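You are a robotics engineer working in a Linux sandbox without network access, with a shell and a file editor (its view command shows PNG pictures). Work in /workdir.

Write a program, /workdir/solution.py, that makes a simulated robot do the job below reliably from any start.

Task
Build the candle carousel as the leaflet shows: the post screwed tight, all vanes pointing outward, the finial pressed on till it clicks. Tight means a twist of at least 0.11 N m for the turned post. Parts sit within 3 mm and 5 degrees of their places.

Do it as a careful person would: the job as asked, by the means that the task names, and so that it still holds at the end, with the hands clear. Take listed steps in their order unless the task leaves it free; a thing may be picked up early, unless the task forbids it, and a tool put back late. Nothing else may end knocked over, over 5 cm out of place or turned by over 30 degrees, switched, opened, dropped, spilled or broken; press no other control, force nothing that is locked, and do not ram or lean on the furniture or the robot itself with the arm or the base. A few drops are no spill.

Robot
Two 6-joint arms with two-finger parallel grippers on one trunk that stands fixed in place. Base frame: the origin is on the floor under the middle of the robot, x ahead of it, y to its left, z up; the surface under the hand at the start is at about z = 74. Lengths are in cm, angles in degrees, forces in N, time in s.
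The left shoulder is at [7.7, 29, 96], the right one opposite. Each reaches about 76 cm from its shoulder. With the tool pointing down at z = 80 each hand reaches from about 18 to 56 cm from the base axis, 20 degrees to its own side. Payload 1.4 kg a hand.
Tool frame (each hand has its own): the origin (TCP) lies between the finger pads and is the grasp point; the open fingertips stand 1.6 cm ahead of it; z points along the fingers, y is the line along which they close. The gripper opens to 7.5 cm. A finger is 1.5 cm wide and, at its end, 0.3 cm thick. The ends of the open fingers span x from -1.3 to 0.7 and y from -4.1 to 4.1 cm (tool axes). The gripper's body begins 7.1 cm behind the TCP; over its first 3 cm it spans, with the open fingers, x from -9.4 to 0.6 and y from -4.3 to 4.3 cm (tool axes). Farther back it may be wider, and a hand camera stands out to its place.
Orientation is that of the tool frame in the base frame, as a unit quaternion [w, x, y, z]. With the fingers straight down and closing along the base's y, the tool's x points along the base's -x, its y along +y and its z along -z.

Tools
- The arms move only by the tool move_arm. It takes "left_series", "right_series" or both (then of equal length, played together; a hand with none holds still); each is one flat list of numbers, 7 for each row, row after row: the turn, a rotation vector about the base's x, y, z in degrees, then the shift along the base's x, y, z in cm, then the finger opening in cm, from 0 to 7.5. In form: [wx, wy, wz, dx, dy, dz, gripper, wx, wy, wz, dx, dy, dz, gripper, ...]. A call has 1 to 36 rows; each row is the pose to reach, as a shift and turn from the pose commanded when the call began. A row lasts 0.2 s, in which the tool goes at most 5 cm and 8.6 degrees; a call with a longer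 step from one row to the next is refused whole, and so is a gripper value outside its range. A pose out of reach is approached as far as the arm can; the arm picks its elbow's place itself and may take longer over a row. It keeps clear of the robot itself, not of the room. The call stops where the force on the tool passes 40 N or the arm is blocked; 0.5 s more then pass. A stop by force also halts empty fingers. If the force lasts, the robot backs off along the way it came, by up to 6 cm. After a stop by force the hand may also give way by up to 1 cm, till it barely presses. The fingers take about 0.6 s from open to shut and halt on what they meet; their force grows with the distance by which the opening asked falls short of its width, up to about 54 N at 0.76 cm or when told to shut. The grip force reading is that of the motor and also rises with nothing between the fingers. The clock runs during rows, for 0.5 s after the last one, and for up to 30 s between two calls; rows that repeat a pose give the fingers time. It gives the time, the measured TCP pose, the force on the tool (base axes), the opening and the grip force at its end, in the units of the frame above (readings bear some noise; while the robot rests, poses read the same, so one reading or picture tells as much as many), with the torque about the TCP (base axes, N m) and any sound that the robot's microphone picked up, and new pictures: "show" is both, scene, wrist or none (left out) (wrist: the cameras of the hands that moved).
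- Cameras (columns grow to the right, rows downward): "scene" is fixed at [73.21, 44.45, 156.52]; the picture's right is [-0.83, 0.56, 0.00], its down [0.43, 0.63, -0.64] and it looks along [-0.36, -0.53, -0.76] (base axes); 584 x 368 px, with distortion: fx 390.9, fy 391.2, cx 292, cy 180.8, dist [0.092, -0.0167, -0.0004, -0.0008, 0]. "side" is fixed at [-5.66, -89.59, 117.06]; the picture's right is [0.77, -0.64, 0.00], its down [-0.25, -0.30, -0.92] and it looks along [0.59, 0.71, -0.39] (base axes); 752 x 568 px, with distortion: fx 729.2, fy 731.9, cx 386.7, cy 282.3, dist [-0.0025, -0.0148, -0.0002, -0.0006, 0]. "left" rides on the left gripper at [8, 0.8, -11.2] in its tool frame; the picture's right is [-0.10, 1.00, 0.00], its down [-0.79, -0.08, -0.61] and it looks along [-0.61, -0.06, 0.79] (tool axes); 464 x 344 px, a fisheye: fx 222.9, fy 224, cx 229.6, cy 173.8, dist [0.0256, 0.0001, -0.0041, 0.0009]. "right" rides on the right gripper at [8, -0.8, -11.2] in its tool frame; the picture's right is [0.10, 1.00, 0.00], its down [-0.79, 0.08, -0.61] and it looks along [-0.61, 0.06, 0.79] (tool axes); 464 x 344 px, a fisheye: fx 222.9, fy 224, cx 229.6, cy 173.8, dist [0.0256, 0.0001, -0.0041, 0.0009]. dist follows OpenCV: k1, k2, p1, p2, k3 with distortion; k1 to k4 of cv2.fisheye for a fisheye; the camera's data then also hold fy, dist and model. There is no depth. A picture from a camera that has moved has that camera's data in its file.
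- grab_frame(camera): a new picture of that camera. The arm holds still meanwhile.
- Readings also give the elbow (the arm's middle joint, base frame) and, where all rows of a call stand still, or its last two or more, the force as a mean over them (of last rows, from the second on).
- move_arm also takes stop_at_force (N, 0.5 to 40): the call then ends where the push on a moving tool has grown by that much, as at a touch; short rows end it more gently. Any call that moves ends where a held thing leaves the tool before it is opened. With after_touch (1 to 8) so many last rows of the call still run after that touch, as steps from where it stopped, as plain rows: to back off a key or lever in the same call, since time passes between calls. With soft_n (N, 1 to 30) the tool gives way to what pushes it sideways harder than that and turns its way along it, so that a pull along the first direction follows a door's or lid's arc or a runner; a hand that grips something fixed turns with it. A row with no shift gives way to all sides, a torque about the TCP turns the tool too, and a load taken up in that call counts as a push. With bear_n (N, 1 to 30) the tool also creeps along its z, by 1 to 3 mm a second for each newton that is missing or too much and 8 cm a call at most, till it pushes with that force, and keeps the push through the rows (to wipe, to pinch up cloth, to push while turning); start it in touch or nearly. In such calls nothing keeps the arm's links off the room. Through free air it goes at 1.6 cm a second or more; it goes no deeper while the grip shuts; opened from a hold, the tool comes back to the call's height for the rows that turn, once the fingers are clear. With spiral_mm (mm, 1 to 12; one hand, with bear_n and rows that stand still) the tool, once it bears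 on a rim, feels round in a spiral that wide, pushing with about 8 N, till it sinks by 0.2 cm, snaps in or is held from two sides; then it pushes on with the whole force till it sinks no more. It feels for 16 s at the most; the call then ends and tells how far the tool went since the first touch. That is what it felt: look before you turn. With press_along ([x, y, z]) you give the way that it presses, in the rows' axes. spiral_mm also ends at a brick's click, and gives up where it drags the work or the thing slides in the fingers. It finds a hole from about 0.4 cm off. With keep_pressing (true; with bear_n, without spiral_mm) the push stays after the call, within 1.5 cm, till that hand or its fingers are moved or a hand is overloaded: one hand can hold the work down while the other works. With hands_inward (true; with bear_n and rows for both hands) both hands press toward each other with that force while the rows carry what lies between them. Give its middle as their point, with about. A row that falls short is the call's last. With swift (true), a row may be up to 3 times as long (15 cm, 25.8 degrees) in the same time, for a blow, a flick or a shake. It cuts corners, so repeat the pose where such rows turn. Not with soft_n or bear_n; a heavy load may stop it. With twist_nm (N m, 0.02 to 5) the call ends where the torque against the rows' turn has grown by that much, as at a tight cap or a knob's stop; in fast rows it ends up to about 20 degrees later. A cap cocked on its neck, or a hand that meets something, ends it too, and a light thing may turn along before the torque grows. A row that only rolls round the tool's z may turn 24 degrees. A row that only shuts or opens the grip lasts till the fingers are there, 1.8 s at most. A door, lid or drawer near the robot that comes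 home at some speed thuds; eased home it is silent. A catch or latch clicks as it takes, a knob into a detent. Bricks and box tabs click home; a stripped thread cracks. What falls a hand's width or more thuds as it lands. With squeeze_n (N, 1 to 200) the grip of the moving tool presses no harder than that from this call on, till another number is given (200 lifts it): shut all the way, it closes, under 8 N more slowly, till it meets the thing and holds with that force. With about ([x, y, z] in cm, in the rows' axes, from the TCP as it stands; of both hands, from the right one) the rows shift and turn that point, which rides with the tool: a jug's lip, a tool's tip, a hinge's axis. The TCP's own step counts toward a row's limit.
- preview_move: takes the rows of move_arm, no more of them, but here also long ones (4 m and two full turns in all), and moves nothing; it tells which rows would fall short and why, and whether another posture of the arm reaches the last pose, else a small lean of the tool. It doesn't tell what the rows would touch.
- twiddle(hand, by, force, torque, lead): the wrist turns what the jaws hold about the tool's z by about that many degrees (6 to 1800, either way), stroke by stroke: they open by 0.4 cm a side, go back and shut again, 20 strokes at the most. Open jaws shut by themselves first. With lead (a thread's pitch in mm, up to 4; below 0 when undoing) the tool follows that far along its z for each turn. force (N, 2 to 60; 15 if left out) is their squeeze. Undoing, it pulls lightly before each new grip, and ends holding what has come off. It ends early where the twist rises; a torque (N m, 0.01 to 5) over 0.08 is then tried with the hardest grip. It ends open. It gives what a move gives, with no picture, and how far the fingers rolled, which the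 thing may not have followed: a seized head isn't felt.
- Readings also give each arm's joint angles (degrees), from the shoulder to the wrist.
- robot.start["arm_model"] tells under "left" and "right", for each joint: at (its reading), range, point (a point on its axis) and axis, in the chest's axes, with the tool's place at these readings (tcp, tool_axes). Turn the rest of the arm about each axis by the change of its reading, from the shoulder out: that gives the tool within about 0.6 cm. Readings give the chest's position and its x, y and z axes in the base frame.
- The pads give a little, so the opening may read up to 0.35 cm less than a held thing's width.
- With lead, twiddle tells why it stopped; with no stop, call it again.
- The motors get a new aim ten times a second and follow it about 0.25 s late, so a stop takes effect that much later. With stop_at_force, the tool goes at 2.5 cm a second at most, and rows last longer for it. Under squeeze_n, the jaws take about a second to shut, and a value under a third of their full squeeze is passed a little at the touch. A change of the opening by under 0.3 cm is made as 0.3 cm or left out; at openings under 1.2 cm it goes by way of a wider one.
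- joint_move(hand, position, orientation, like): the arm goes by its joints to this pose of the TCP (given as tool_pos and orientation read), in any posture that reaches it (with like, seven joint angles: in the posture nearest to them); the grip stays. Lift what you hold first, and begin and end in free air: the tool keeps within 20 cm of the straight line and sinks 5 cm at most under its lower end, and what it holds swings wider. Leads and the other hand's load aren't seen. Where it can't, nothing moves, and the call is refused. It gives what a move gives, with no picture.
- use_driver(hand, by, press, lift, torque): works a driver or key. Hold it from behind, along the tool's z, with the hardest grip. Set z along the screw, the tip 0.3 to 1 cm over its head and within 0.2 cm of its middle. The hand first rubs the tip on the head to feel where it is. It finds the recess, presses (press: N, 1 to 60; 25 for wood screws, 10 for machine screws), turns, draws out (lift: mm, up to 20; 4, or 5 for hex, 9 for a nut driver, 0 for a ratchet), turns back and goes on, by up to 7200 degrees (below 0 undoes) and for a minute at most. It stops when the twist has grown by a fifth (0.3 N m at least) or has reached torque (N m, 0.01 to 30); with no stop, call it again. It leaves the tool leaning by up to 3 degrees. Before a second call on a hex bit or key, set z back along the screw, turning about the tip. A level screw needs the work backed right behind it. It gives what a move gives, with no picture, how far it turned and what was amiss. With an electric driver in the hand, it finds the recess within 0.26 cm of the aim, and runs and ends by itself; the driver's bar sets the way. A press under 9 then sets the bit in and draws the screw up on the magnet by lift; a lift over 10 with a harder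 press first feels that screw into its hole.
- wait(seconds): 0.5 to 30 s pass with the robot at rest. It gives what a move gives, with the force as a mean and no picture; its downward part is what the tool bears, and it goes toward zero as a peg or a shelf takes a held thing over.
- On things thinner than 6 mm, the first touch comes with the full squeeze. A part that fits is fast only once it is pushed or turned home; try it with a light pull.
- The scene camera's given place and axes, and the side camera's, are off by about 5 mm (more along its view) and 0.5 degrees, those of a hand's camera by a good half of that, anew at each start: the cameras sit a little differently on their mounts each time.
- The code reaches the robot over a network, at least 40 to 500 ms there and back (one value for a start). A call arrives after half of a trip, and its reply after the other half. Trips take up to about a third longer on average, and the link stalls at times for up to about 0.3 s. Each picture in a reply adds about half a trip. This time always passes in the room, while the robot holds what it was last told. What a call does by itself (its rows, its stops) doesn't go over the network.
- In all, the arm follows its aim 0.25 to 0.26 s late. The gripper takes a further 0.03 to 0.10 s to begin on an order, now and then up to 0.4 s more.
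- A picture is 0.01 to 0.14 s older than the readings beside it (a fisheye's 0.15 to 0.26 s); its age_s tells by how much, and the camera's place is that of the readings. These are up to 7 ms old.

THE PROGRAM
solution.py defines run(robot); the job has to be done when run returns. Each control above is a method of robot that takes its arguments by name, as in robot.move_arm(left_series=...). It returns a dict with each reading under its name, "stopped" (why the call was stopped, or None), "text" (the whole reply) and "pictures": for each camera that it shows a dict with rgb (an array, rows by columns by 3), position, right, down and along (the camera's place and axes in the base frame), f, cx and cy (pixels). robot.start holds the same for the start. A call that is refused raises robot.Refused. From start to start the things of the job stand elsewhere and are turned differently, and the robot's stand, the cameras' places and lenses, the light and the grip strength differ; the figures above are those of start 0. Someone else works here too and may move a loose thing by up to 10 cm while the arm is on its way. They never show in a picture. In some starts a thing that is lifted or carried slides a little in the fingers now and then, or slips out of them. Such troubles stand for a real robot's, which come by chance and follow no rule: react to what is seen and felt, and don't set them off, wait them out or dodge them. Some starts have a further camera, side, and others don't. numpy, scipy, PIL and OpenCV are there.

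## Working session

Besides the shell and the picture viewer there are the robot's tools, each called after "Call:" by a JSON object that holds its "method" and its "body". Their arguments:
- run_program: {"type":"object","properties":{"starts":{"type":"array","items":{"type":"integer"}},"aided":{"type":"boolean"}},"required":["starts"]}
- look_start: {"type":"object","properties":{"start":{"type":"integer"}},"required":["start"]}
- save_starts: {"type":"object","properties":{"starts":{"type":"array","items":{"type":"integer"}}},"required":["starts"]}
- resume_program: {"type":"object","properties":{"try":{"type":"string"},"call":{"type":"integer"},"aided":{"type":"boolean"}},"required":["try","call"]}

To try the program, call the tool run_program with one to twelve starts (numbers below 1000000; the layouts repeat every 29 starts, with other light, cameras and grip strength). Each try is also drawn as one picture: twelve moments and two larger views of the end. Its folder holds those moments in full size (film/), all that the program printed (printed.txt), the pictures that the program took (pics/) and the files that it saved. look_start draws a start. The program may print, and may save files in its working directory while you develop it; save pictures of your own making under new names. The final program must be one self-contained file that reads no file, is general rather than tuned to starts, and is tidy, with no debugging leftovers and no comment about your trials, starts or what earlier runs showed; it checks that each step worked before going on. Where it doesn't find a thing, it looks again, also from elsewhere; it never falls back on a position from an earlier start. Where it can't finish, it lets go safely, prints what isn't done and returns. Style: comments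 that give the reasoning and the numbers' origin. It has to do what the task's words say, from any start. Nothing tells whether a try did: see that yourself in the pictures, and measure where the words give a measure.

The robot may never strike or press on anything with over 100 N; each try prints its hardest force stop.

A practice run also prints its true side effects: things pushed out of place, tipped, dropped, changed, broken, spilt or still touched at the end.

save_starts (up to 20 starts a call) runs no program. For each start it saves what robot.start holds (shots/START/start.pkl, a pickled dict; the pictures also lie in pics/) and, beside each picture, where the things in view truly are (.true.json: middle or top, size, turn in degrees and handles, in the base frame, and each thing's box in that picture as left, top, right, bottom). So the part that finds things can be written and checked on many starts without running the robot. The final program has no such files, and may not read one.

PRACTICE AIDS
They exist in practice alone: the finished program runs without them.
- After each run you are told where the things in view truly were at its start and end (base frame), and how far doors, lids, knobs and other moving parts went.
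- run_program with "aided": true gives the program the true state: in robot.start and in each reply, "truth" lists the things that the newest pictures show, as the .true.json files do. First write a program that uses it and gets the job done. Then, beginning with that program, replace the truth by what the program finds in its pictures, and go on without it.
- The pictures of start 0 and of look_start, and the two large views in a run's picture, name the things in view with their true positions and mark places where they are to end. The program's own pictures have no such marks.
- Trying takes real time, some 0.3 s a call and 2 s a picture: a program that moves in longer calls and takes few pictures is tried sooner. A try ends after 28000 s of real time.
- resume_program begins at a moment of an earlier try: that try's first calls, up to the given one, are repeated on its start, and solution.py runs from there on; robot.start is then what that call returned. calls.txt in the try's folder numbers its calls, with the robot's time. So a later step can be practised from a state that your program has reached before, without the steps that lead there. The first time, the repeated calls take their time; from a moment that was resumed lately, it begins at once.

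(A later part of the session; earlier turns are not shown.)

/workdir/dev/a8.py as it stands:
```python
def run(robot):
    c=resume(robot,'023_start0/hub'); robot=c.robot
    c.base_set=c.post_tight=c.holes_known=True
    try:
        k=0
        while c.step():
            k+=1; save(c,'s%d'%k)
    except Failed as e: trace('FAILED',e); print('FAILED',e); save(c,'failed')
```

View /workdir/runs/024_start0/shots.png

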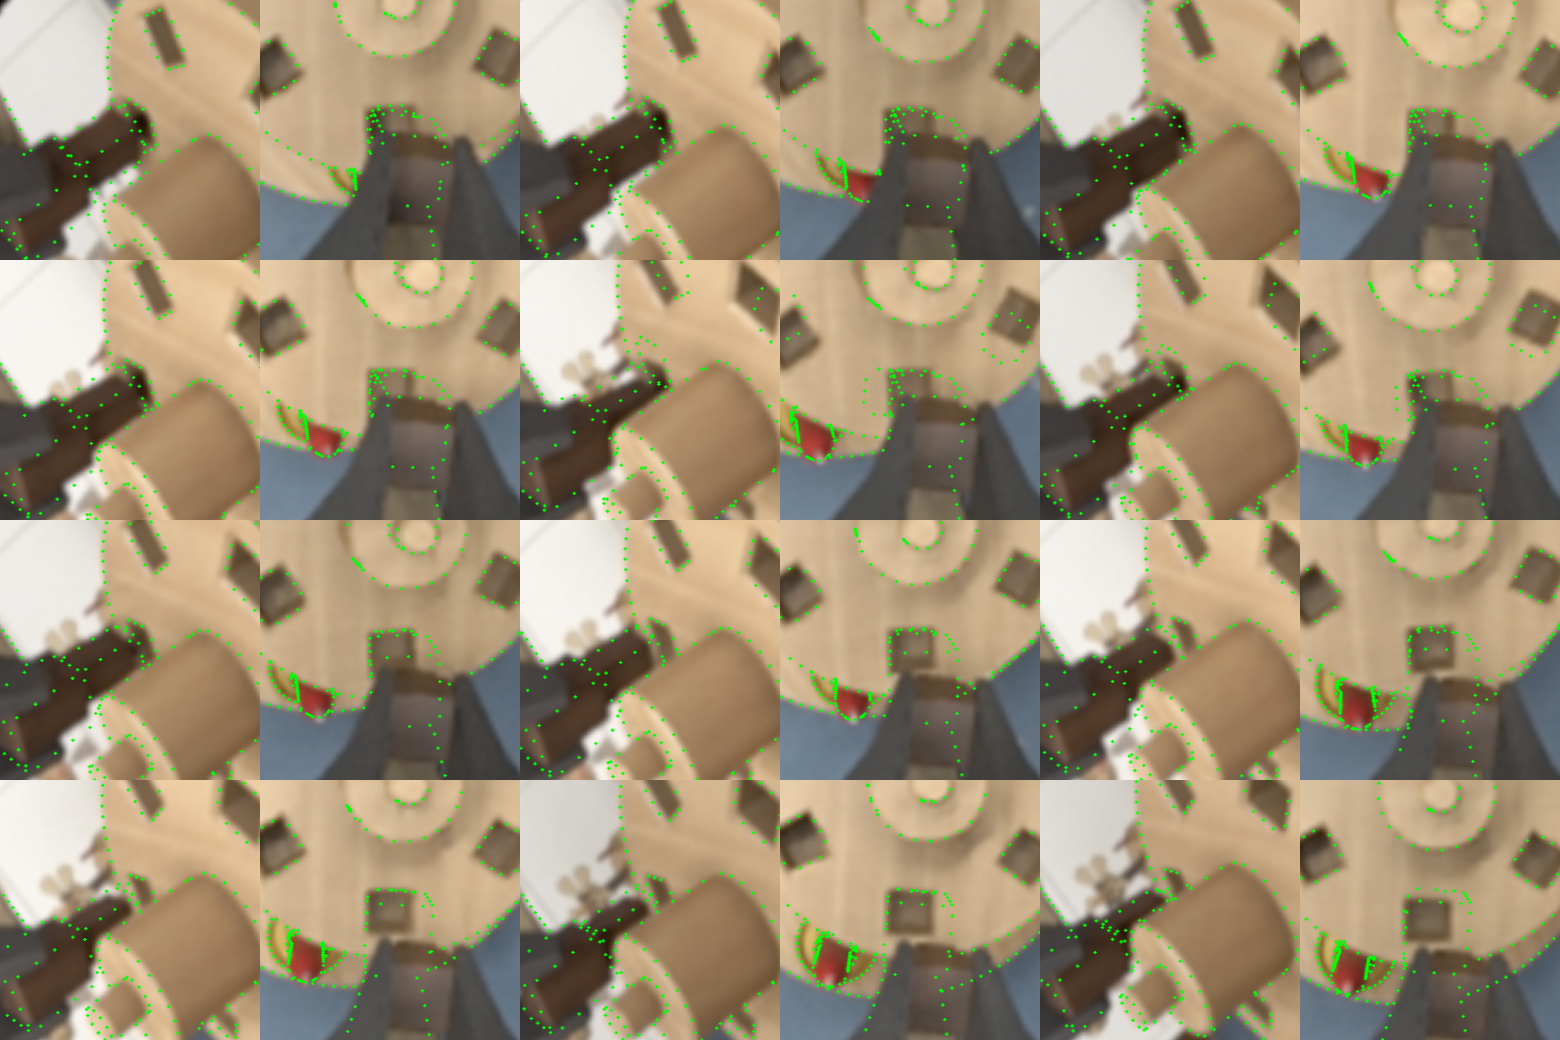

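```bash
cd /workdir; wc -l src/*.py dev/common.py dev/a8.py; cat src/85_fit.py
```

```text
   194 src/10_geometry.py
   128 src/20_kinematics.py
   122 src/30_arm.py
   180 src/40_shapes.py
   271 src/50_vision.py
   218 src/55_search.py
   258 src/60_cell.py
   132 src/70_survey.py
    89 src/75_grasps.py
   235 src/80_hands.py
   100 src/85_fit.py
    90 src/87_turn.py
   107 src/90_job.py
   102 dev/common.py
     8 dev/a8.py
  2234 total


# ---------------------------------------------------------------------------------------------
# Fitting: one hand brings a part over its seat while both cameras watch the gap.
# ---------------------------------------------------------------------------------------------

# How far over its seat each part first meets its hole or pin.
ENTRY = {"post": STUD_TOP - BASE_TOP, "socket": DISH, "taper": CUP_TOP - CUP_FLOOR, "hub": POST_TIP - POST_SHOULDER,
         "vane": PEG, "finial": HUB_PIN - HUB_BOSS}
THREAD = 0.38   # how far over the base the post stands when its thread begins
HOVER = 1.3     # cm over that at which it arrives, more than the arm can be off


def tip_of(part):
    """The point of a part that meets its seat first."""
    return -PEG * UP * (part.kind == "vane")


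class Fitter(Hands):
    def watch(self, arm, point, tools):
        """Put the other hand's camera where it best sees round a point, clear of this arm at these
        tool poses. A hand's own camera can't tell how far along its view the held part sits."""
        other, ring = self.other(arm), point + np.vstack([circle(0.9, 0.1, 8), circle(0.9, 0.5, 8, 0.5)])
        swept = [arm.solids(joints, 4.5) for joints in arm.solve(tools) if np.isfinite(joints).all()]
        scene = Solids.join([t.solids() for t in self.things()] + [arm.solids()])
        # The part can slide and swing between the pads, which shows best in a look along their closing line.
        known = 0.2 * tells_of(ring - (arm.pose @ arm.camera)[:3, 3]) + 4 * np.outer(arm.pose[:3, 1], arm.pose[:3, 1])
        other.fix = np.eye(4)
        if not self.viewpoint(other, ring, known, (12, 30), scene, swept):
            raise Failed(f"the {other.name} camera found no place to watch from")
        trace("watch", (other.pose @ other.camera)[:3, 3] - point)

    @staticmethod
    def doubts_down(thing):
        """The doubts about a thing and all that it is fitted to. The base seldom stirs."""
        return {t: t.doubt / (4 if t.kind == "base" else 1) for t in thing.line()}

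    def measure(self, part, host, seat):
        """Look with both cameras; returns where the part's tip is from its place in the seat."""
        self.expect(self.arms, {part: GRIPPED, **self.doubts_down(host)}, (6, 4, 3, 2))
        off = moved(inverse(host.pose @ seat) @ part.pose, tip_of(part)[None])[0] - tip_of(part)
        trace("off", off, numbers(inverse(host.pose @ seat) @ part.pose)[:3])
        shot(self, part, 3 if part.kind != "hub" else 5, moved(part.pose, tip_of(part)[None])[0])
        return off

    def enter(self, arm, host, seat):
        """Start the held part in its seat. The hand lands about as far off as the holes are wider
        than the pegs, so it dips gently, looks whether the part went in, and else tries again."""
        part, entry = arm.held, ENTRY[arm.held.kind]

        def tool(height):
            return host.pose @ seat @ shift(z=height) @ inverse(part.in_hand)

        self.reach(arm, tool(entry + HOVER))
        self.watch(arm, moved(host.pose @ seat, tip_of(part)[None] + entry * UP)[0],
                   np.array([tool(0), tool(0) @ shift(z=-BACK_OFF)]))
        for _ in range(7):
            for attempt in range(3):
                off = self.measure(part, host, seat) - (entry + 0.3) * UP
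                if norm(off[:2]) < 0.05 + 0.03 * attempt and abs(off[2]) < 0.2:
                    break
                if norm(off) > 0.5:
                    self.glide(arm, tool(entry + 0.3), 0.3)
                trace("trim", self.trim(arm, tool(entry + 0.3), moved(part.in_hand, tip_of(part)[None])[0],
                                        (1, 1, 1.5, 0.04, 0.04, 0.15), 3))
            self.glide(arm, tool(entry - 0.5), 0.15, learn=False)
            off = self.measure(part, host, seat)
            if off[2] < entry - 0.2 and norm(off[:2]) < 0.3:
                return
            self.glide(arm, tool(entry + 0.4), 0.2)
        raise Failed(f"the {part.kind} did not find its hole")

    def sink(self, arm, host, seat, height, push):
        """Lower the entered part to a height over its seat and push on it. Returns the robot's reply."""
        part = arm.held
        self.glide(arm, host.pose @ seat @ shift(z=height) @ inverse(part.in_hand), 0.15, learn=False)
        now = (inverse(host.pose @ seat) @ part.pose)[2, 3]
        reply = self.glide(arm, host.pose @ seat @ shift(z=min(now, height)) @ inverse(part.in_hand), learn=False, push=push)
        trace("sink", push, numbers(inverse(host.pose @ seat) @ part.pose), reply[arm.name + "_ft_force"], said(reply))
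        return reply

    def leave(self, arm, host, seat):
        """Let go of the part in its seat, and see that it stays there."""
        part = arm.held
        self.glide(arm, arm.pose, learn=False)      # or the hand would plunge as it opens
        self.let_go(arm, GRASPS[part.kind].opening[arm.grasp])
        part.host, part.seat, part.anchor = host, seat, None
        if part.kind == "hub":
            part.seat = frame((inverse(host.pose) @ part.pose)[:3, 0], UP, seat[:3, 3])
        self.confirm(part, part.seat)

    def confirm(self, part, seat):
        """Hold a fitted part to the task's 3 mm and 5 degrees, less what the cameras may be off."""
        self.expect(self.arms, {part: LYING / 2, **self.doubts_down(part.host)}, (6, 4, 3, 2))
        off = inverse(seat) @ part.seat
        trace("left", numbers(off)); shot(self, part, 3 if part.kind not in ("hub", "vane") else 5)
        if norm(off[:3, 3]) > 0.3 or angle(off[:3, 2], UP) > 5:
            part.host = part.seat = None
            raise Failed(f"the {part.kind} doesn't sit in its place")
        part.anchor = None if part.kind == "hub" else seat
```

```bash
cd /workdir; cat src/40_shapes.py src/50_vision.py
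```

```text
# ---------------------------------------------------------------------------------------------
# The parts' shapes. Their sizes were measured by fitting these models to many calibrated pictures.
# ---------------------------------------------------------------------------------------------

SMOOTH, CREASE, RIM = range(3)      # a smooth edge shows only as an outline; a rim is a hole's


class Shape:
    """Edges to look for in pictures, convex solids, and points on the skin."""

    def __init__(self, spacing=0.3):
        self.spacing, self.edges, self.clouds = spacing, [], []

    def edge(self, points, along, face, other_face, sharp):
        self.edges.append(np.hstack(np.broadcast_arrays(points, along, face, other_face)
                                    + (np.full((len(points), 1), sharp),)))

    def ring(self, centre, radius, face, other_face, sharp):
        """A circle round z; its two faces' normals are given as (outward, upward)."""
        out = circle(1, 0, max(12, int(2 * np.pi * radius / self.spacing)), 0.5)
        self.edge(centre + radius * out, np.cross(UP, out), face[0] * out + face[1] * UP,
                  other_face[0] * out + other_face[1] * UP, sharp)
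        return self

    def turned(self, *profile):
        """A body of revolution from its (radius, z) profile, bottom to top."""
        profile = np.array(profile, float)
        rise = np.diff(profile, axis=0)
        face = unit(np.c_[rise[:, 1], -rise[:, 0]])
        for k in range(1, len(rise)):
            self.ring(profile[k, 1] * UP, profile[k, 0], face[k - 1], face[k], int(face[k - 1] @ face[k] < 0.7))
        for k in np.flatnonzero(rise[:, 1] > 0.01):
            count = max(1, int(norm(rise[k]) / self.spacing))
            for part in (np.arange(count) + 0.5) / count:
                self.edge(circle(*(profile[k] + part * rise[k]), 32), circle(*unit(rise[k]), 32),
                          circle(*face[k], 32, -0.5), circle(*face[k], 32, 0.5), SMOOTH)
            self.clouds.append(np.vstack([circle(*profile[k]), circle(*profile[k + 1])]))
        return self

    def prism(self, corners, z0, z1, T=np.eye(4)):
        """A convex outline, counter-clockwise, raised from z0 to z1 and then moved by T."""
        corners = np.c_[corners, np.zeros(len(corners))] @ T[:3, :3].T + T[:3, 3]
        up, sides = T[:3, 2], np.roll(corners, -1, 0) - corners
        faces, thick = unit(np.cross(sides, up)), z1 - z0 > 0.5
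        for k, side in enumerate(sides):
            count = max(2, int(norm(side) / self.spacing))
            line = corners[k] + (np.arange(count)[:, None] + 0.5) / count * side
            self.edge(line + z0 * up, unit(side), faces[k], -up, int(thick))
            self.edge(line + z1 * up, unit(side), faces[k], up, int(thick))
            if thick:
                heights = z0 + (np.arange(4)[:, None] + 0.5) / 4 * (z1 - z0)
                self.edge(corners[k] + heights * up, up, faces[k - 1], faces[k], CREASE)
        self.clouds.append(np.vstack([corners + z0 * up, corners + z1 * up]))
        return self

    def block(self, half_x, half_y, z0, z1, T=np.eye(4)):
        return self.prism([(-half_x, -half_y), (half_x, -half_y), (half_x, half_y), (-half_x, half_y)], z0, z1, T)

    def round_holes(self, poses, radius):
        for T in poses:
            self.ring(T[:3, 3], radius, (0, 1), (-1, 0), RIM)
        return self

    def square_holes(self, poses, half):
        for T in (poses[:, None] @ turn(Z, [0, 90, 180, 270])).reshape(-1, 4, 4):
            self.edge(moved(T, box((half,), (-half / 2, 0, half / 2), (0,))), T[:3, 1], UP, -T[:3, 0], RIM)
        return self

    def done(self, steel_from=np.inf):
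        edges = np.vstack(self.edges)
        self.points, self.along, self.face, self.other_face = np.split(edges[:, :12], 4, axis=1)
        self.sharp = edges[:, 12].astype(int)
        self.solids = Solids.around(*self.clouds)
        _, one_per_cell = np.unique(np.round(self.points / 0.6), axis=0, return_index=True)
        self.skin = spheres(self.points[one_per_cell])
        self.middle = (self.points.min(0) + self.points.max(0)) / 2
        self.size = norm(self.points - self.middle).max()
        halo = self.points + 0.8 * unit(self.face + self.other_face)
        self.halo = spread(halo[self.solids.clearance(spheres(halo)[:, None]) > 0.55], 50)
        self.marks = spread(self.points[self.points[:, 2] < steel_from], 40)     # steel mirrors the mat
        return self


BASE_TOP, STUD_TOP, POST_SHOULDER, POST_TIP = 1.7, 3.0, 14.17, 16.76
HUB_TOP, HUB_BOSS, HUB_PIN, PEG = 1.8, 3.9, 4.75, 1.43
DISH, CUP_FLOOR, CUP_TOP = 1.12, 1.4, 3.25
BASE_HOLES = turn(Z, 45 + 90 * np.arange(4)) @ shift(7.2, 0, BASE_TOP)
HUB_HOLES = turn(Z, 60 * np.arange(6)) @ shift(3.1, 0, HUB_TOP)
# A vane's origin is the top of its peg, its x runs along the blade, which is pitched about x.
BLADE = shift(z=0.83) @ turn(X, 31.5)
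BLADE_OUTLINE = [(0.69, -0.52), (6.58, -2.07), (7.77, -1.48), (8.27, 0), (7.77, 1.48), (6.58, 2.07), (0.69, 0.52)]
# The bench's origin is the middle of its front edge. Three racks are screwed to it.
BENCH_DEPTH, BENCH_HALF_WIDTH = 66.9, 64.8
RACKS = ((shift(10.8, -28.8), 1.8, 15.0, 2.1), (shift(10.8, 28.8), 2.0, 13.5, 1.5), (shift(19.8, 28.8), 1.8, 13.5, 2.1))
VANE_RACK_HOLES = shift(10.8, -28.8 + 5.2 * (np.arange(6) - 2.5), 2.1)
SOCKET_RACK_HOLES = shift(10.8, 28.8 + 7.2 * (np.arange(4) - 1.5), 1.5)
TAPER_RACK_SEATS = shift(19.81, 28.79 + 7.21 * (np.arange(4) - 1.5), 0.6)
# What must only be kept clear of: the leaflet on its stand, the goods along the bench's back, and
# the walls behind and left of the bench.
FURNITURE = Solids.around([(42, -1.5, 0), (36.8, -43.7, 0), (58.2, -3, 28), (52.8, -45.6, 28), (62.5, -4, 0), (57, -46, 0)],
                          box((54, 70), (-70, 70), (0, 13)), box((BENCH_DEPTH, 90), (-80, 80), (0, 90)),
                          box((-40, 90), (BENCH_HALF_WIDTH + 3, 90), (0, 90)))


def bench_shape():
    shape = Shape(0.7)
    for T, half_x, half_y, height in RACKS:
        shape.block(half_x, half_y, 0, height, T)
    front = box((0,), np.linspace(-60, 60, 100), (0,))
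    shape.edge(front, np.eye(3)[Y], UP, unit([0.01, 0, -1]), SMOOTH)
    return shape.square_holes(VANE_RACK_HOLES, 0.54).round_holes(SOCKET_RACK_HOLES, 1.02).done()


SHAPES = {
    "bench": bench_shape(),
    "base": Shape(0.5).turned((0, 0), (9.5, 0), (9.5, BASE_TOP), (0, BASE_TOP))
                      .turned((0.23, BASE_TOP), (0.23, STUD_TOP), (0, STUD_TOP)).round_holes(BASE_HOLES, 0.92).done(1.8),
    "hub": Shape().turned((0, 0), (4.2, 0), (4.2, HUB_TOP), (1.19, HUB_TOP), (1.19, HUB_BOSS), (0.38, HUB_BOSS),
                          (0.38, HUB_PIN), (0, HUB_PIN)).square_holes(HUB_HOLES, 0.54).done(),
    "post": Shape().turned((0, 0), (2.09, 0), (2.09, 1.42), (0.88, 3.01), (1.31, 4.93), (1.32, 11.15), (0.99, 12.33),
                           (1.07, 13.4), (0.23, POST_SHOULDER), (0.22, POST_TIP), (0, POST_TIP)).done(14),
    "vane": Shape().block(0.69, 0.59, 0, 1.72).block(0.47, 0.47, -PEG, 0).prism(BLADE_OUTLINE, -0.1, 0.1, BLADE).done(),
    "socket": Shape().turned((0, 0), (0.85, 0), (0.85, DISH), (1.75, DISH), (1.87, 1.32), (0.88, 1.2), (0.88, 3.05),
                             (0.93, CUP_TOP), (0, CUP_TOP)).round_holes([shift(z=CUP_TOP)], 0.78).done(),
    "taper": Shape().turned((0, 0), (0.68, 0), (0.68, 5.55), (0.47, 6.4), (0.12, 6.75), (0, 6.75)).done(),
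    "finial": Shape().turned((0, 0), (1.05, 0), (1.1, 0.8), (1.14, 1.5), (0.93, 2.3), (0.52, 3.3), (0.06, 4.0),
                             (0, 4.0)).done(),
}
COUNTS = {"base": 1, "hub": 1, "post": 1, "taper": 4, "socket": 4, "finial": 1, "vane": 6}
# How parts come to lie on the bench top, as the pictures show them.
LIES = {"vane": shift(z=0.69) @ turn(Y, -8) @ turn(X, -82.5), "post": shift(z=2.08) @ turn(Y, 95),
        "finial": shift(z=1.45) @ turn(Y, 101), "taper": shift(z=0.68) @ turn(Y, 90)}


# Doubts about a pose: tilts and turn in degrees, shifts in cm. In a grip (tool axes) the pads
# settle one shift and two turns; the rest can slide.
STANDING, LYING = np.array([0.03, 0.03, 8, 0.5, 0.5, 0.004]), np.array([6, 6, 8, 0.5, 0.5, 0.3])
GRIPPED, SEATED = np.array([1.5, 6, 1.5, 0.25, 0.1, 0.25]), np.array([0.6, 0.6, 0.6, 0.06, 0.06, 0.06])


class Thing:
    def __init__(self, kind, pose):
        self.kind, self.shape, self.pose = kind, SHAPES[kind], pose
        self.in_hand = None     # its pose in the tool frame while a hand holds it
        self.host, self.seat = None, None   # what it is fitted to, and its pose in that one's frame
        self.anchor = None      # where a grip, seat or rack should have it; repeated fits can't stray from that
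        self.tries = 0          # how often handling it has failed

    @property
    def middle(self):
        return moved(self.pose, self.shape.middle[None])[0]

    @property
    def tilt(self):
        return angle(self.pose[:3, 2], UP)

    @property
    def doubt(self):
        """How far it may be from where it is thought to be, as six spreads (see adjust)."""
        if self.in_hand is not None:
            return GRIPPED
        if self.host or self.anchor is not None:       # the hub is free to spin
            return SEATED * ((2, 2, 12, 1, 1, 1) if self.kind == "hub" else (2, 2, 2, 1.5, 1.5, 1))
        return STANDING if self.tilt < 1 and abs(self.pose[2, 3] - TABLE) < 0.1 else LYING

    def solids(self):
        return self.shape.solids.at(self.pose)

    def line(self):
        """Itself, what it is fitted to, and so on down."""
        return [self] + (self.host.line() if self.host else [])


def carry_along(things):
    """Let fitted parts follow their hosts."""
    for thing in sorted(things, key=lambda t: len(t.line())):
        if thing.host:
            thing.pose = thing.host.pose @ thing.seat


# ---------------------------------------------------------------------------------------------
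# Seeing: the shapes' edges are laid over the hand cameras' pictures and shifted till they fit.
# ---------------------------------------------------------------------------------------------

# How far a camera may be from where the calibrated arm puts it, in degrees and cm.
CAMERA_DOUBT = np.array([0.15, 0.15, 0.15, 0.08, 0.08, 0.08])


class View:
    """One picture of a hand camera, with the state of the robot when it was taken."""

    def __init__(self, picture, arm, other_arm):
        self.image = cv2.GaussianBlur(np.ascontiguousarray(picture["rgb"][..., :3]), (0, 0), 0.6)
        self.focal = np.array([picture["f"], picture.get("fy", picture["f"])])
        self.centre, self.dist = np.array([picture["cx"], picture["cy"]]), np.array(picture["dist"], float)
        self.arm, self.read, self.play, self.gap = arm, arm.read.copy(), arm.play.copy(), arm.gap
        self.fix, self.slip = arm.fix, np.zeros(6)
        self.place()
        robot = Solids.join([arm.solids(camera=False), other_arm.solids(), TRUNK])
        self.robot = robot.at(inverse(arm.pose @ arm.camera))

    def place(self):
        self.model = self.fix @ self.arm.camera_for(self.read, self.play, self.arm.errors)
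        self.pose = self.model @ motion(self.slip)

    def project(self, P):
        """Pixels for points in the camera's frame (OpenCV's fisheye model)."""
        r = np.hypot(P[..., 0], P[..., 1]) + 1e-9
        t = np.arctan2(r, P[..., 2])
        t2, k = np.minimum(t * t, 2.5), self.dist
        bend = t * (1 + t2 * (k[0] + t2 * (k[1] + t2 * (k[2] + t2 * k[3]))))
        return P[..., :2] * (bend / r)[..., None] * self.focal + self.centre

    def framed(self, P, uv, margin=4):
        """Whether points lie in the picture and in the lens' sharp circle, 66 degrees round."""
        size = np.array(self.image.shape[1::-1])
        return ((uv > margin) & (uv < size - 1 - margin)).all(-1) & (P[..., 2] > (0.39 + margin / 300) * norm(P))

    def sample(self, uv):
        """Colours at pixels (rows, columns, 2)."""
        uv = uv.astype(np.float32)
        return cv2.remap(self.image, uv[..., 0], uv[..., 1], cv2.INTER_LINEAR,
                         borderMode=cv2.BORDER_REPLICATE).astype(np.float32)

    def colours(self, points):
        """The colours at points of the room, and whether each is in the picture, clear of the robot."""
        P = moved(inverse(self.pose), points)
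        uv = self.project(P)
        seen = self.framed(P, uv)
        seen[seen] = ~self.robot.hide(P[seen], np.zeros(3))
        pixel = np.where(seen[:, None], uv + 0.5, 0).astype(int)
        return self.image[pixel[:, 1], pixel[:, 0]].astype(np.float32), seen

    def open_mat(self):
        """For each pixel, how many pixels off the nearest one is that doesn't show the mat."""
        mat = is_mat(self.image.astype(np.float32)).astype(np.uint8)
        mat = cv2.morphologyEx(mat, cv2.MORPH_CLOSE, np.ones((2, 2), np.uint8))
        across, down = np.radians(grid(np.arange(-70, 71, 1.5), np.arange(-54, 55, 1.5)))
        off = np.hypot(across, down)
        rays = 150 * np.c_[np.sinc(off / np.pi) * across, np.sinc(off / np.pi) * down, np.cos(off)]
        for u, v in self.project(rays[self.robot.hide(rays, np.zeros(3))]):    # black plastic can look blue
            cv2.circle(mat, (int(u), int(v)), 9, 0, -1)
        return cv2.distanceTransform(mat, cv2.DIST_L2, 3)

    def outline(self, thing, scene):
        """The thing's visible edges: their points (camera frame), pixels, outward normals, and
        which of them lie on its outline."""
        shape, A = thing.shape, inverse(self.pose) @ thing.pose
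        sight = unit(inverse(A)[:3, 3] - shape.points)
        a, b = (sight * shape.face).sum(1), (sight * shape.other_face).sum(1)
        outer = (a * b < 0) & (shape.sharp != RIM)
        k = np.flatnonzero(outer | ((shape.sharp == CREASE) & (a > 0.1) & (b > 0.1)) | ((shape.sharp == RIM) & (a > 0.3)))
        P = moved(A, shape.points[k] + 0.04 * sight[k])
        uv = self.project(P)
        keep = self.framed(P, uv)
        keep[keep] = ~self.robot.hide(P[keep], np.zeros(3))
        keep[keep] = ~scene.hide(moved(self.pose, P[keep]), self.pose[:3, 3])
        k, P, uv = k[keep], P[keep], uv[keep]
        along = unit(self.project(P + 0.02 * shape.along[k] @ A[:3, :3].T) - uv)
        normal = np.c_[along[:, 1], -along[:, 0]]
        outward = self.project(P + 0.02 * unit(shape.face[k] + shape.other_face[k]) @ A[:3, :3].T) - uv
        return P, uv, normal * np.where((normal * outward).sum(1) < 0, -1, 1)[:, None], outer[k]

    def edges(self, uv, normal, outer, reach, red=False):
        """How far along each normal the picture's edge lies, and how clear it is (0 to 1).

        Beyond 3 pixels the nearest edge is often a wrong one, so the outline is first shifted as a
        whole to where it meets most."""
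        steps = np.arange(-reach - 2, reach + 3)
        line = uv[:, None] + normal[:, None] * steps[:, None]
        aside = 0.8 * np.c_[normal[:, 1], -normal[:, 0]][:, None]
        a, b = self.sample(line + aside), self.sample(line - aside)
        colour = (a + b) / 2
        step = norm(colour[:, 2:] - colour[:, :-2])
        clear = np.maximum(step - norm(a - b)[:, 1:-1] - 3, 0)[:, 1:-1]
        clear = clear / (clear + 10) * ~(outer[:, None] & is_mat(colour[:, :-4]) & is_mat(colour[:, 1:-3]))
        if red:     # nothing else is red, so a taper's outline can be told from all edges near it
            inside, outside = redness(colour[:, :-4]), redness(colour[:, 4:])
            clear = np.maximum(clear, 0.5) * np.clip((inside - np.maximum(outside, 0.2) - 0.04) / 0.08, 0, 1) * outer[:, None]
            step = np.maximum(redness(colour[:, :-2]) - redness(colour[:, 2:]), 0) * step
        steps, rows, expected = steps[2:-2], np.arange(len(uv)), np.zeros(len(uv))
        if reach > 3:
            moves = np.stack(grid(steps, steps), -1)
            moves = moves[norm(moves) <= reach]
            met = clear[rows, np.rint(moves @ normal.T).astype(int) + reach].mean(1)
            expected = normal @ moves[np.argmax(met * (1 - 0.25 * (norm(moves) / reach) ** 2))]
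        peak = (step[:, 1:-1] >= step[:, :-2]) & (step[:, 1:-1] >= step[:, 2:])
        score = clear * peak * np.exp(-0.5 * ((steps - expected[:, None]) / min(2.0, reach / 2)) ** 2)
        k = score.argmax(1)
        before, at, after = step[rows, k], step[rows, k + 1], step[rows, k + 2]
        offset = steps[k] + np.clip(0.5 * (before - after) / np.minimum(before - 2 * at + after, -1e-6), -0.5, 0.5)
        agrees = 1 / (1 + ((offset - expected) / min(2.0, reach / 2.5)) ** 2) ** 2
        return offset, (clear * peak)[rows, k], agrees

    def slopes(self, P, normal):
        """Pixels along the normals for each cm that the points move (camera frame)."""
        uv = self.project(P)
        return np.stack([((self.project(P + 1e-3 * e) - uv) * normal).sum(1) * 1e3 for e in np.eye(3)], 1)


def is_mat(rgb):
    """The bench's mat is blue and all the parts are warm; this holds in shade and under a colour cast."""
    return rgb[..., 2] - rgb[..., 0] > 0.06 * (rgb[..., 2] + rgb[..., 0] + 15)


def redness(rgb):
    """About 0.5 on a taper, and 0.2 at most on wood and brass."""
    return (rgb[..., 0] - rgb[..., 1]) / (rgb[..., 0] + rgb[..., 1] + 6)


def twist_slopes(F, points, slopes):
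    """How the edges move for a small motion() in the frame F."""
    local = slopes @ F[:3, :3]
    return np.c_[np.radians(np.cross(moved(inverse(F), points), local)), local]


def support(views, thing, scene):
    """The share of a thing's visible edges that the pictures bear out, and how many there are."""
    found = total = 0
    for view in views:
        _, uv, normal, outer = view.outline(thing, scene)
        if len(uv):
            offset, clear, _ = view.edges(uv, normal, outer, 2, thing.kind == "taper")
            weight = np.where(outer, 1.0, 0.4)      # a crease shows only in a favourable light
            found += (weight * np.minimum(clear * 2.5, 1) * np.exp(-0.5 * (offset / 0.9) ** 2)).sum()
            total += weight.sum()
    return found / max(total, 1e-9), total


def adjust(views, doubts, things, reaches, landmarks=(), beliefs=None, camera_doubt=CAMERA_DOUBT):
    """Fit the poses of the things in doubts, and the cameras' own, to the pictures' edges.

    doubts gives each such thing's six spreads; landmarks count as known; things may hide others.
    With beliefs, {arm: (mean, information)}, the arms' errors are fitted too; with no camera_doubt
    the cameras stay as they are. Each of the reaches is one round's search range in pixels."""
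    free, arms = list(doubts), list(beliefs or ())
    first = 6 * (len(views) + len(free))
    holder = {view.arm.held: k for k, view in enumerate(views) if view.arm.held is not None}
    # A held thing moves in the tool's frame, a fitted one in its host's, any other in the room's.
    kept_as = {t: "in_hand" if t in holder else "seat" if t.host else "pose" for t in free}
    start = {t: getattr(t, kept_as[t]) if t.anchor is None else t.anchor for t in free}
    pivot = {t: np.eye(4) if t in holder else shift(*moved(start[t], t.shape.middle[None])[0]) for t in free}
    state = np.reshape([numbers(inverse(pivot[t]) @ getattr(t, kept_as[t]) @ inverse(start[t]) @ pivot[t])
                        for t in free], (-1, 6))

    def place():
        for view in views:
            view.place()
        for t, x in zip(free, state):
            setattr(t, kept_as[t], pivot[t] @ motion(x) @ inverse(pivot[t]) @ start[t])
        for t, k in holder.items():
            t.pose = views[k].pose @ inverse(views[k].arm.camera) @ t.in_hand
        carry_along(things)

    place()
    for reach in reaches:
        H = np.zeros((first + 30 * len(arms),) * 2)
        g = np.zeros(len(H))
        scene = Solids.join(t.solids() for t in things)
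        for k, view in enumerate(views):
            own = 6 * k + np.arange(6)
            if view.arm in arms:
                nudged = view.fix @ view.arm.camera_for(view.read, view.play, view.arm.errors + 1e-3 * np.eye(30))
                chain = numbers(inverse(view.model) @ nudged).T * 1e3
            for t in free + list(landmarks):
                if angle(t.middle - view.pose[:3, 3], view.pose[:3, 2]) > 75 and t.shape.size < 6:
                    continue
                P, uv, normal, outer = view.outline(t, scene)
                if len(P) < 6:
                    continue
                offset, clear, agrees = view.edges(uv, normal, outer, reach, t.kind == "taper")
                # Half a pixel of noise; neighbours along an edge err alike, so many count as few.
                weight = clear * agrees * min(1, (80 if t.shape.size > 8 else 40) / len(P)) / 0.5 ** 2
                points, slopes = moved(view.pose, P), view.slopes(P, normal) @ view.pose[:3, :3].T
                blocks = [(own, -twist_slopes(view.pose, points, slopes))]
                if view.arm in arms:
                    blocks.append((first + 30 * arms.index(view.arm) + np.arange(30), blocks[0][1] @ chain))
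                if t in holder:
                    blocks.append((6 * holder[t] + np.arange(6), twist_slopes(views[holder[t]].pose, points, slopes)))
                for mover in (m for m in t.line() if m in doubts):
                    F = mover.pose @ inverse(getattr(mover, kept_as[mover])) @ pivot[mover]
                    blocks.append((6 * (len(views) + free.index(mover)) + np.arange(6), twist_slopes(F, points, slopes)))
                index, J = np.concatenate([b[0] for b in blocks]), np.hstack([b[1] for b in blocks])
                # Blur and light swell or shrink an outline by some 0.4 pixels, which says nothing of
                # the distance; so that share of the misfit is taken out.
                swell = weight * outer / np.sqrt(weight @ outer + 0.4 ** -2)
                np.add.at(H, np.ix_(index, index), J.T @ (J * weight[:, None]) - np.outer(swell @ J, swell @ J))
                np.add.at(g, index, J.T @ (weight * offset - swell * (swell @ offset)))
        now = np.concatenate([view.slip for view in views] + list(state))
        if camera_doubt is None:
            now[:6 * len(views)] = 0
        spreads = [np.full(6, 1e-5) if camera_doubt is None else camera_doubt] * len(views)
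        firm = np.concatenate(spreads + [doubts[t] for t in free]) ** -2.0
        firm /= 1 + (now ** 2 * firm) / 16      # a belief that proves far off is given up by degrees
        H[np.arange(first), np.arange(first)] += firm
        g[:first] -= firm * now
        for k, arm in enumerate(arms):
            part = slice(first + 30 * k, first + 30 * k + 30)
            H[part, part] += beliefs[arm][1]
            g[part] -= beliefs[arm][1] @ (arm.errors - beliefs[arm][0])
        step = np.linalg.solve(H, g)
        for k, view in enumerate(views):
            view.slip = view.slip + step[6 * k:6 * k + 6]
        state += step[6 * len(views):first].reshape(len(free), 6)
        for k, arm in enumerate(arms):
            arm.errors = arm.errors + step[first + 30 * k:first + 30 * k + 30]
        place()


def seat_from_fingers(views):
    """How the camera sits on its hand, from the outline of the dark fingers in its pictures.

    Returns a belief about the arm's errors, as a mean and an information matrix."""
    outer = [(0.63, 0.17, 1.51), (0.63, 0.67, -1.27), (0.63, 2.13, -4.8)]
    inner = [(-0.69, 0, 1.51), (-1.84, 0, 0.23), (-4.03, 0, -3.2)]
    lines = [(*pair, 10, (0, 1, 0)) for pair in zip(outer, outer[1:])] + [((0.56, 0.05, 1.51), (0.56, 0.2, 1.51), 3, UP)]
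    lines += [(*pair, 9, (-1, 0, 0)) for pair in zip(inner, inner[1:])]
    model = np.array([(np.add(a, part * np.subtract(b, a)), unit(np.subtract(b, a)), out)
                      for a, b, count, out in lines for part in (np.arange(count) + 0.5) / count])
    seat, prior = np.zeros(6), np.diag(ERROR_SPREAD[SEAT] ** -2.0)
    for reach in (18, 18, 18, 18, 8, 8, 8, 4, 4, 4):
        H, g = prior.copy(), -prior @ seat
        for view in views:
            edge = model + np.array([[0, view.gap / 2, 0], [0, 0, 0], [0, 0, 0]])
            edge = np.vstack([edge, edge * [1, -1, 1]])
            A = inverse(view.arm.mount @ motion(seat))
            P = moved(A, edge[:, 0])
            uv = view.project(P)
            along, out = (view.project(P + 0.02 * edge[:, k] @ A[:3, :3].T) - uv for k in (1, 2))
            normal = unit(np.c_[along[:, 1], -along[:, 0]])
            normal *= np.sign((normal * out).sum(1))[:, None]
            steps, rows = np.arange(-reach, reach + 1), np.arange(len(P))
            colour = view.sample(uv[:, None] + normal[:, None] * np.arange(-reach - 4, reach + 5)[:, None])
            light, tinted = colour.max(2), np.ptp(colour, axis=2) > 14
            rise = light[:, 2:] - light[:, :-2]
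            fits = (rise[:, 3:-3] >= np.maximum(rise[:, 2:-4], rise[:, 4:-2])) & ~tinted[:, :-8] & tinted[:, 8:]
            score = (fits & (light[:, :-8] < 100)) * np.clip(rise[:, 3:-3], 0, 40) * np.exp(-(steps / reach) ** 2 * 1.5)
            k = score.argmax(1)
            before, at, after = rise[rows, k + 2], rise[rows, k + 3], rise[rows, k + 4]
            offset = steps[k] + np.clip(0.5 * (before - after) / np.minimum(before - 2 * at + after, -1e-6), -0.5, 0.5)
            weight = (score.max(1) > 0) * np.clip((at - 8) / 15, 0, 1) / (1 + (offset * 3 / reach) ** 2) ** 2
            weight /= 0.3 ** 2 * len(views)
            J = -twist_slopes(np.eye(4), P, view.slopes(P, normal))
            H += J.T @ (J * weight[:, None])
            g += J.T @ (weight * offset)
        seat += np.linalg.solve(H, g)
    mean, information = USUAL_ERRORS.copy(), np.diag(ERROR_SPREAD ** -2.0)
    mean[SEAT], information[SEAT, SEAT] = seat, H
    return mean, information
```

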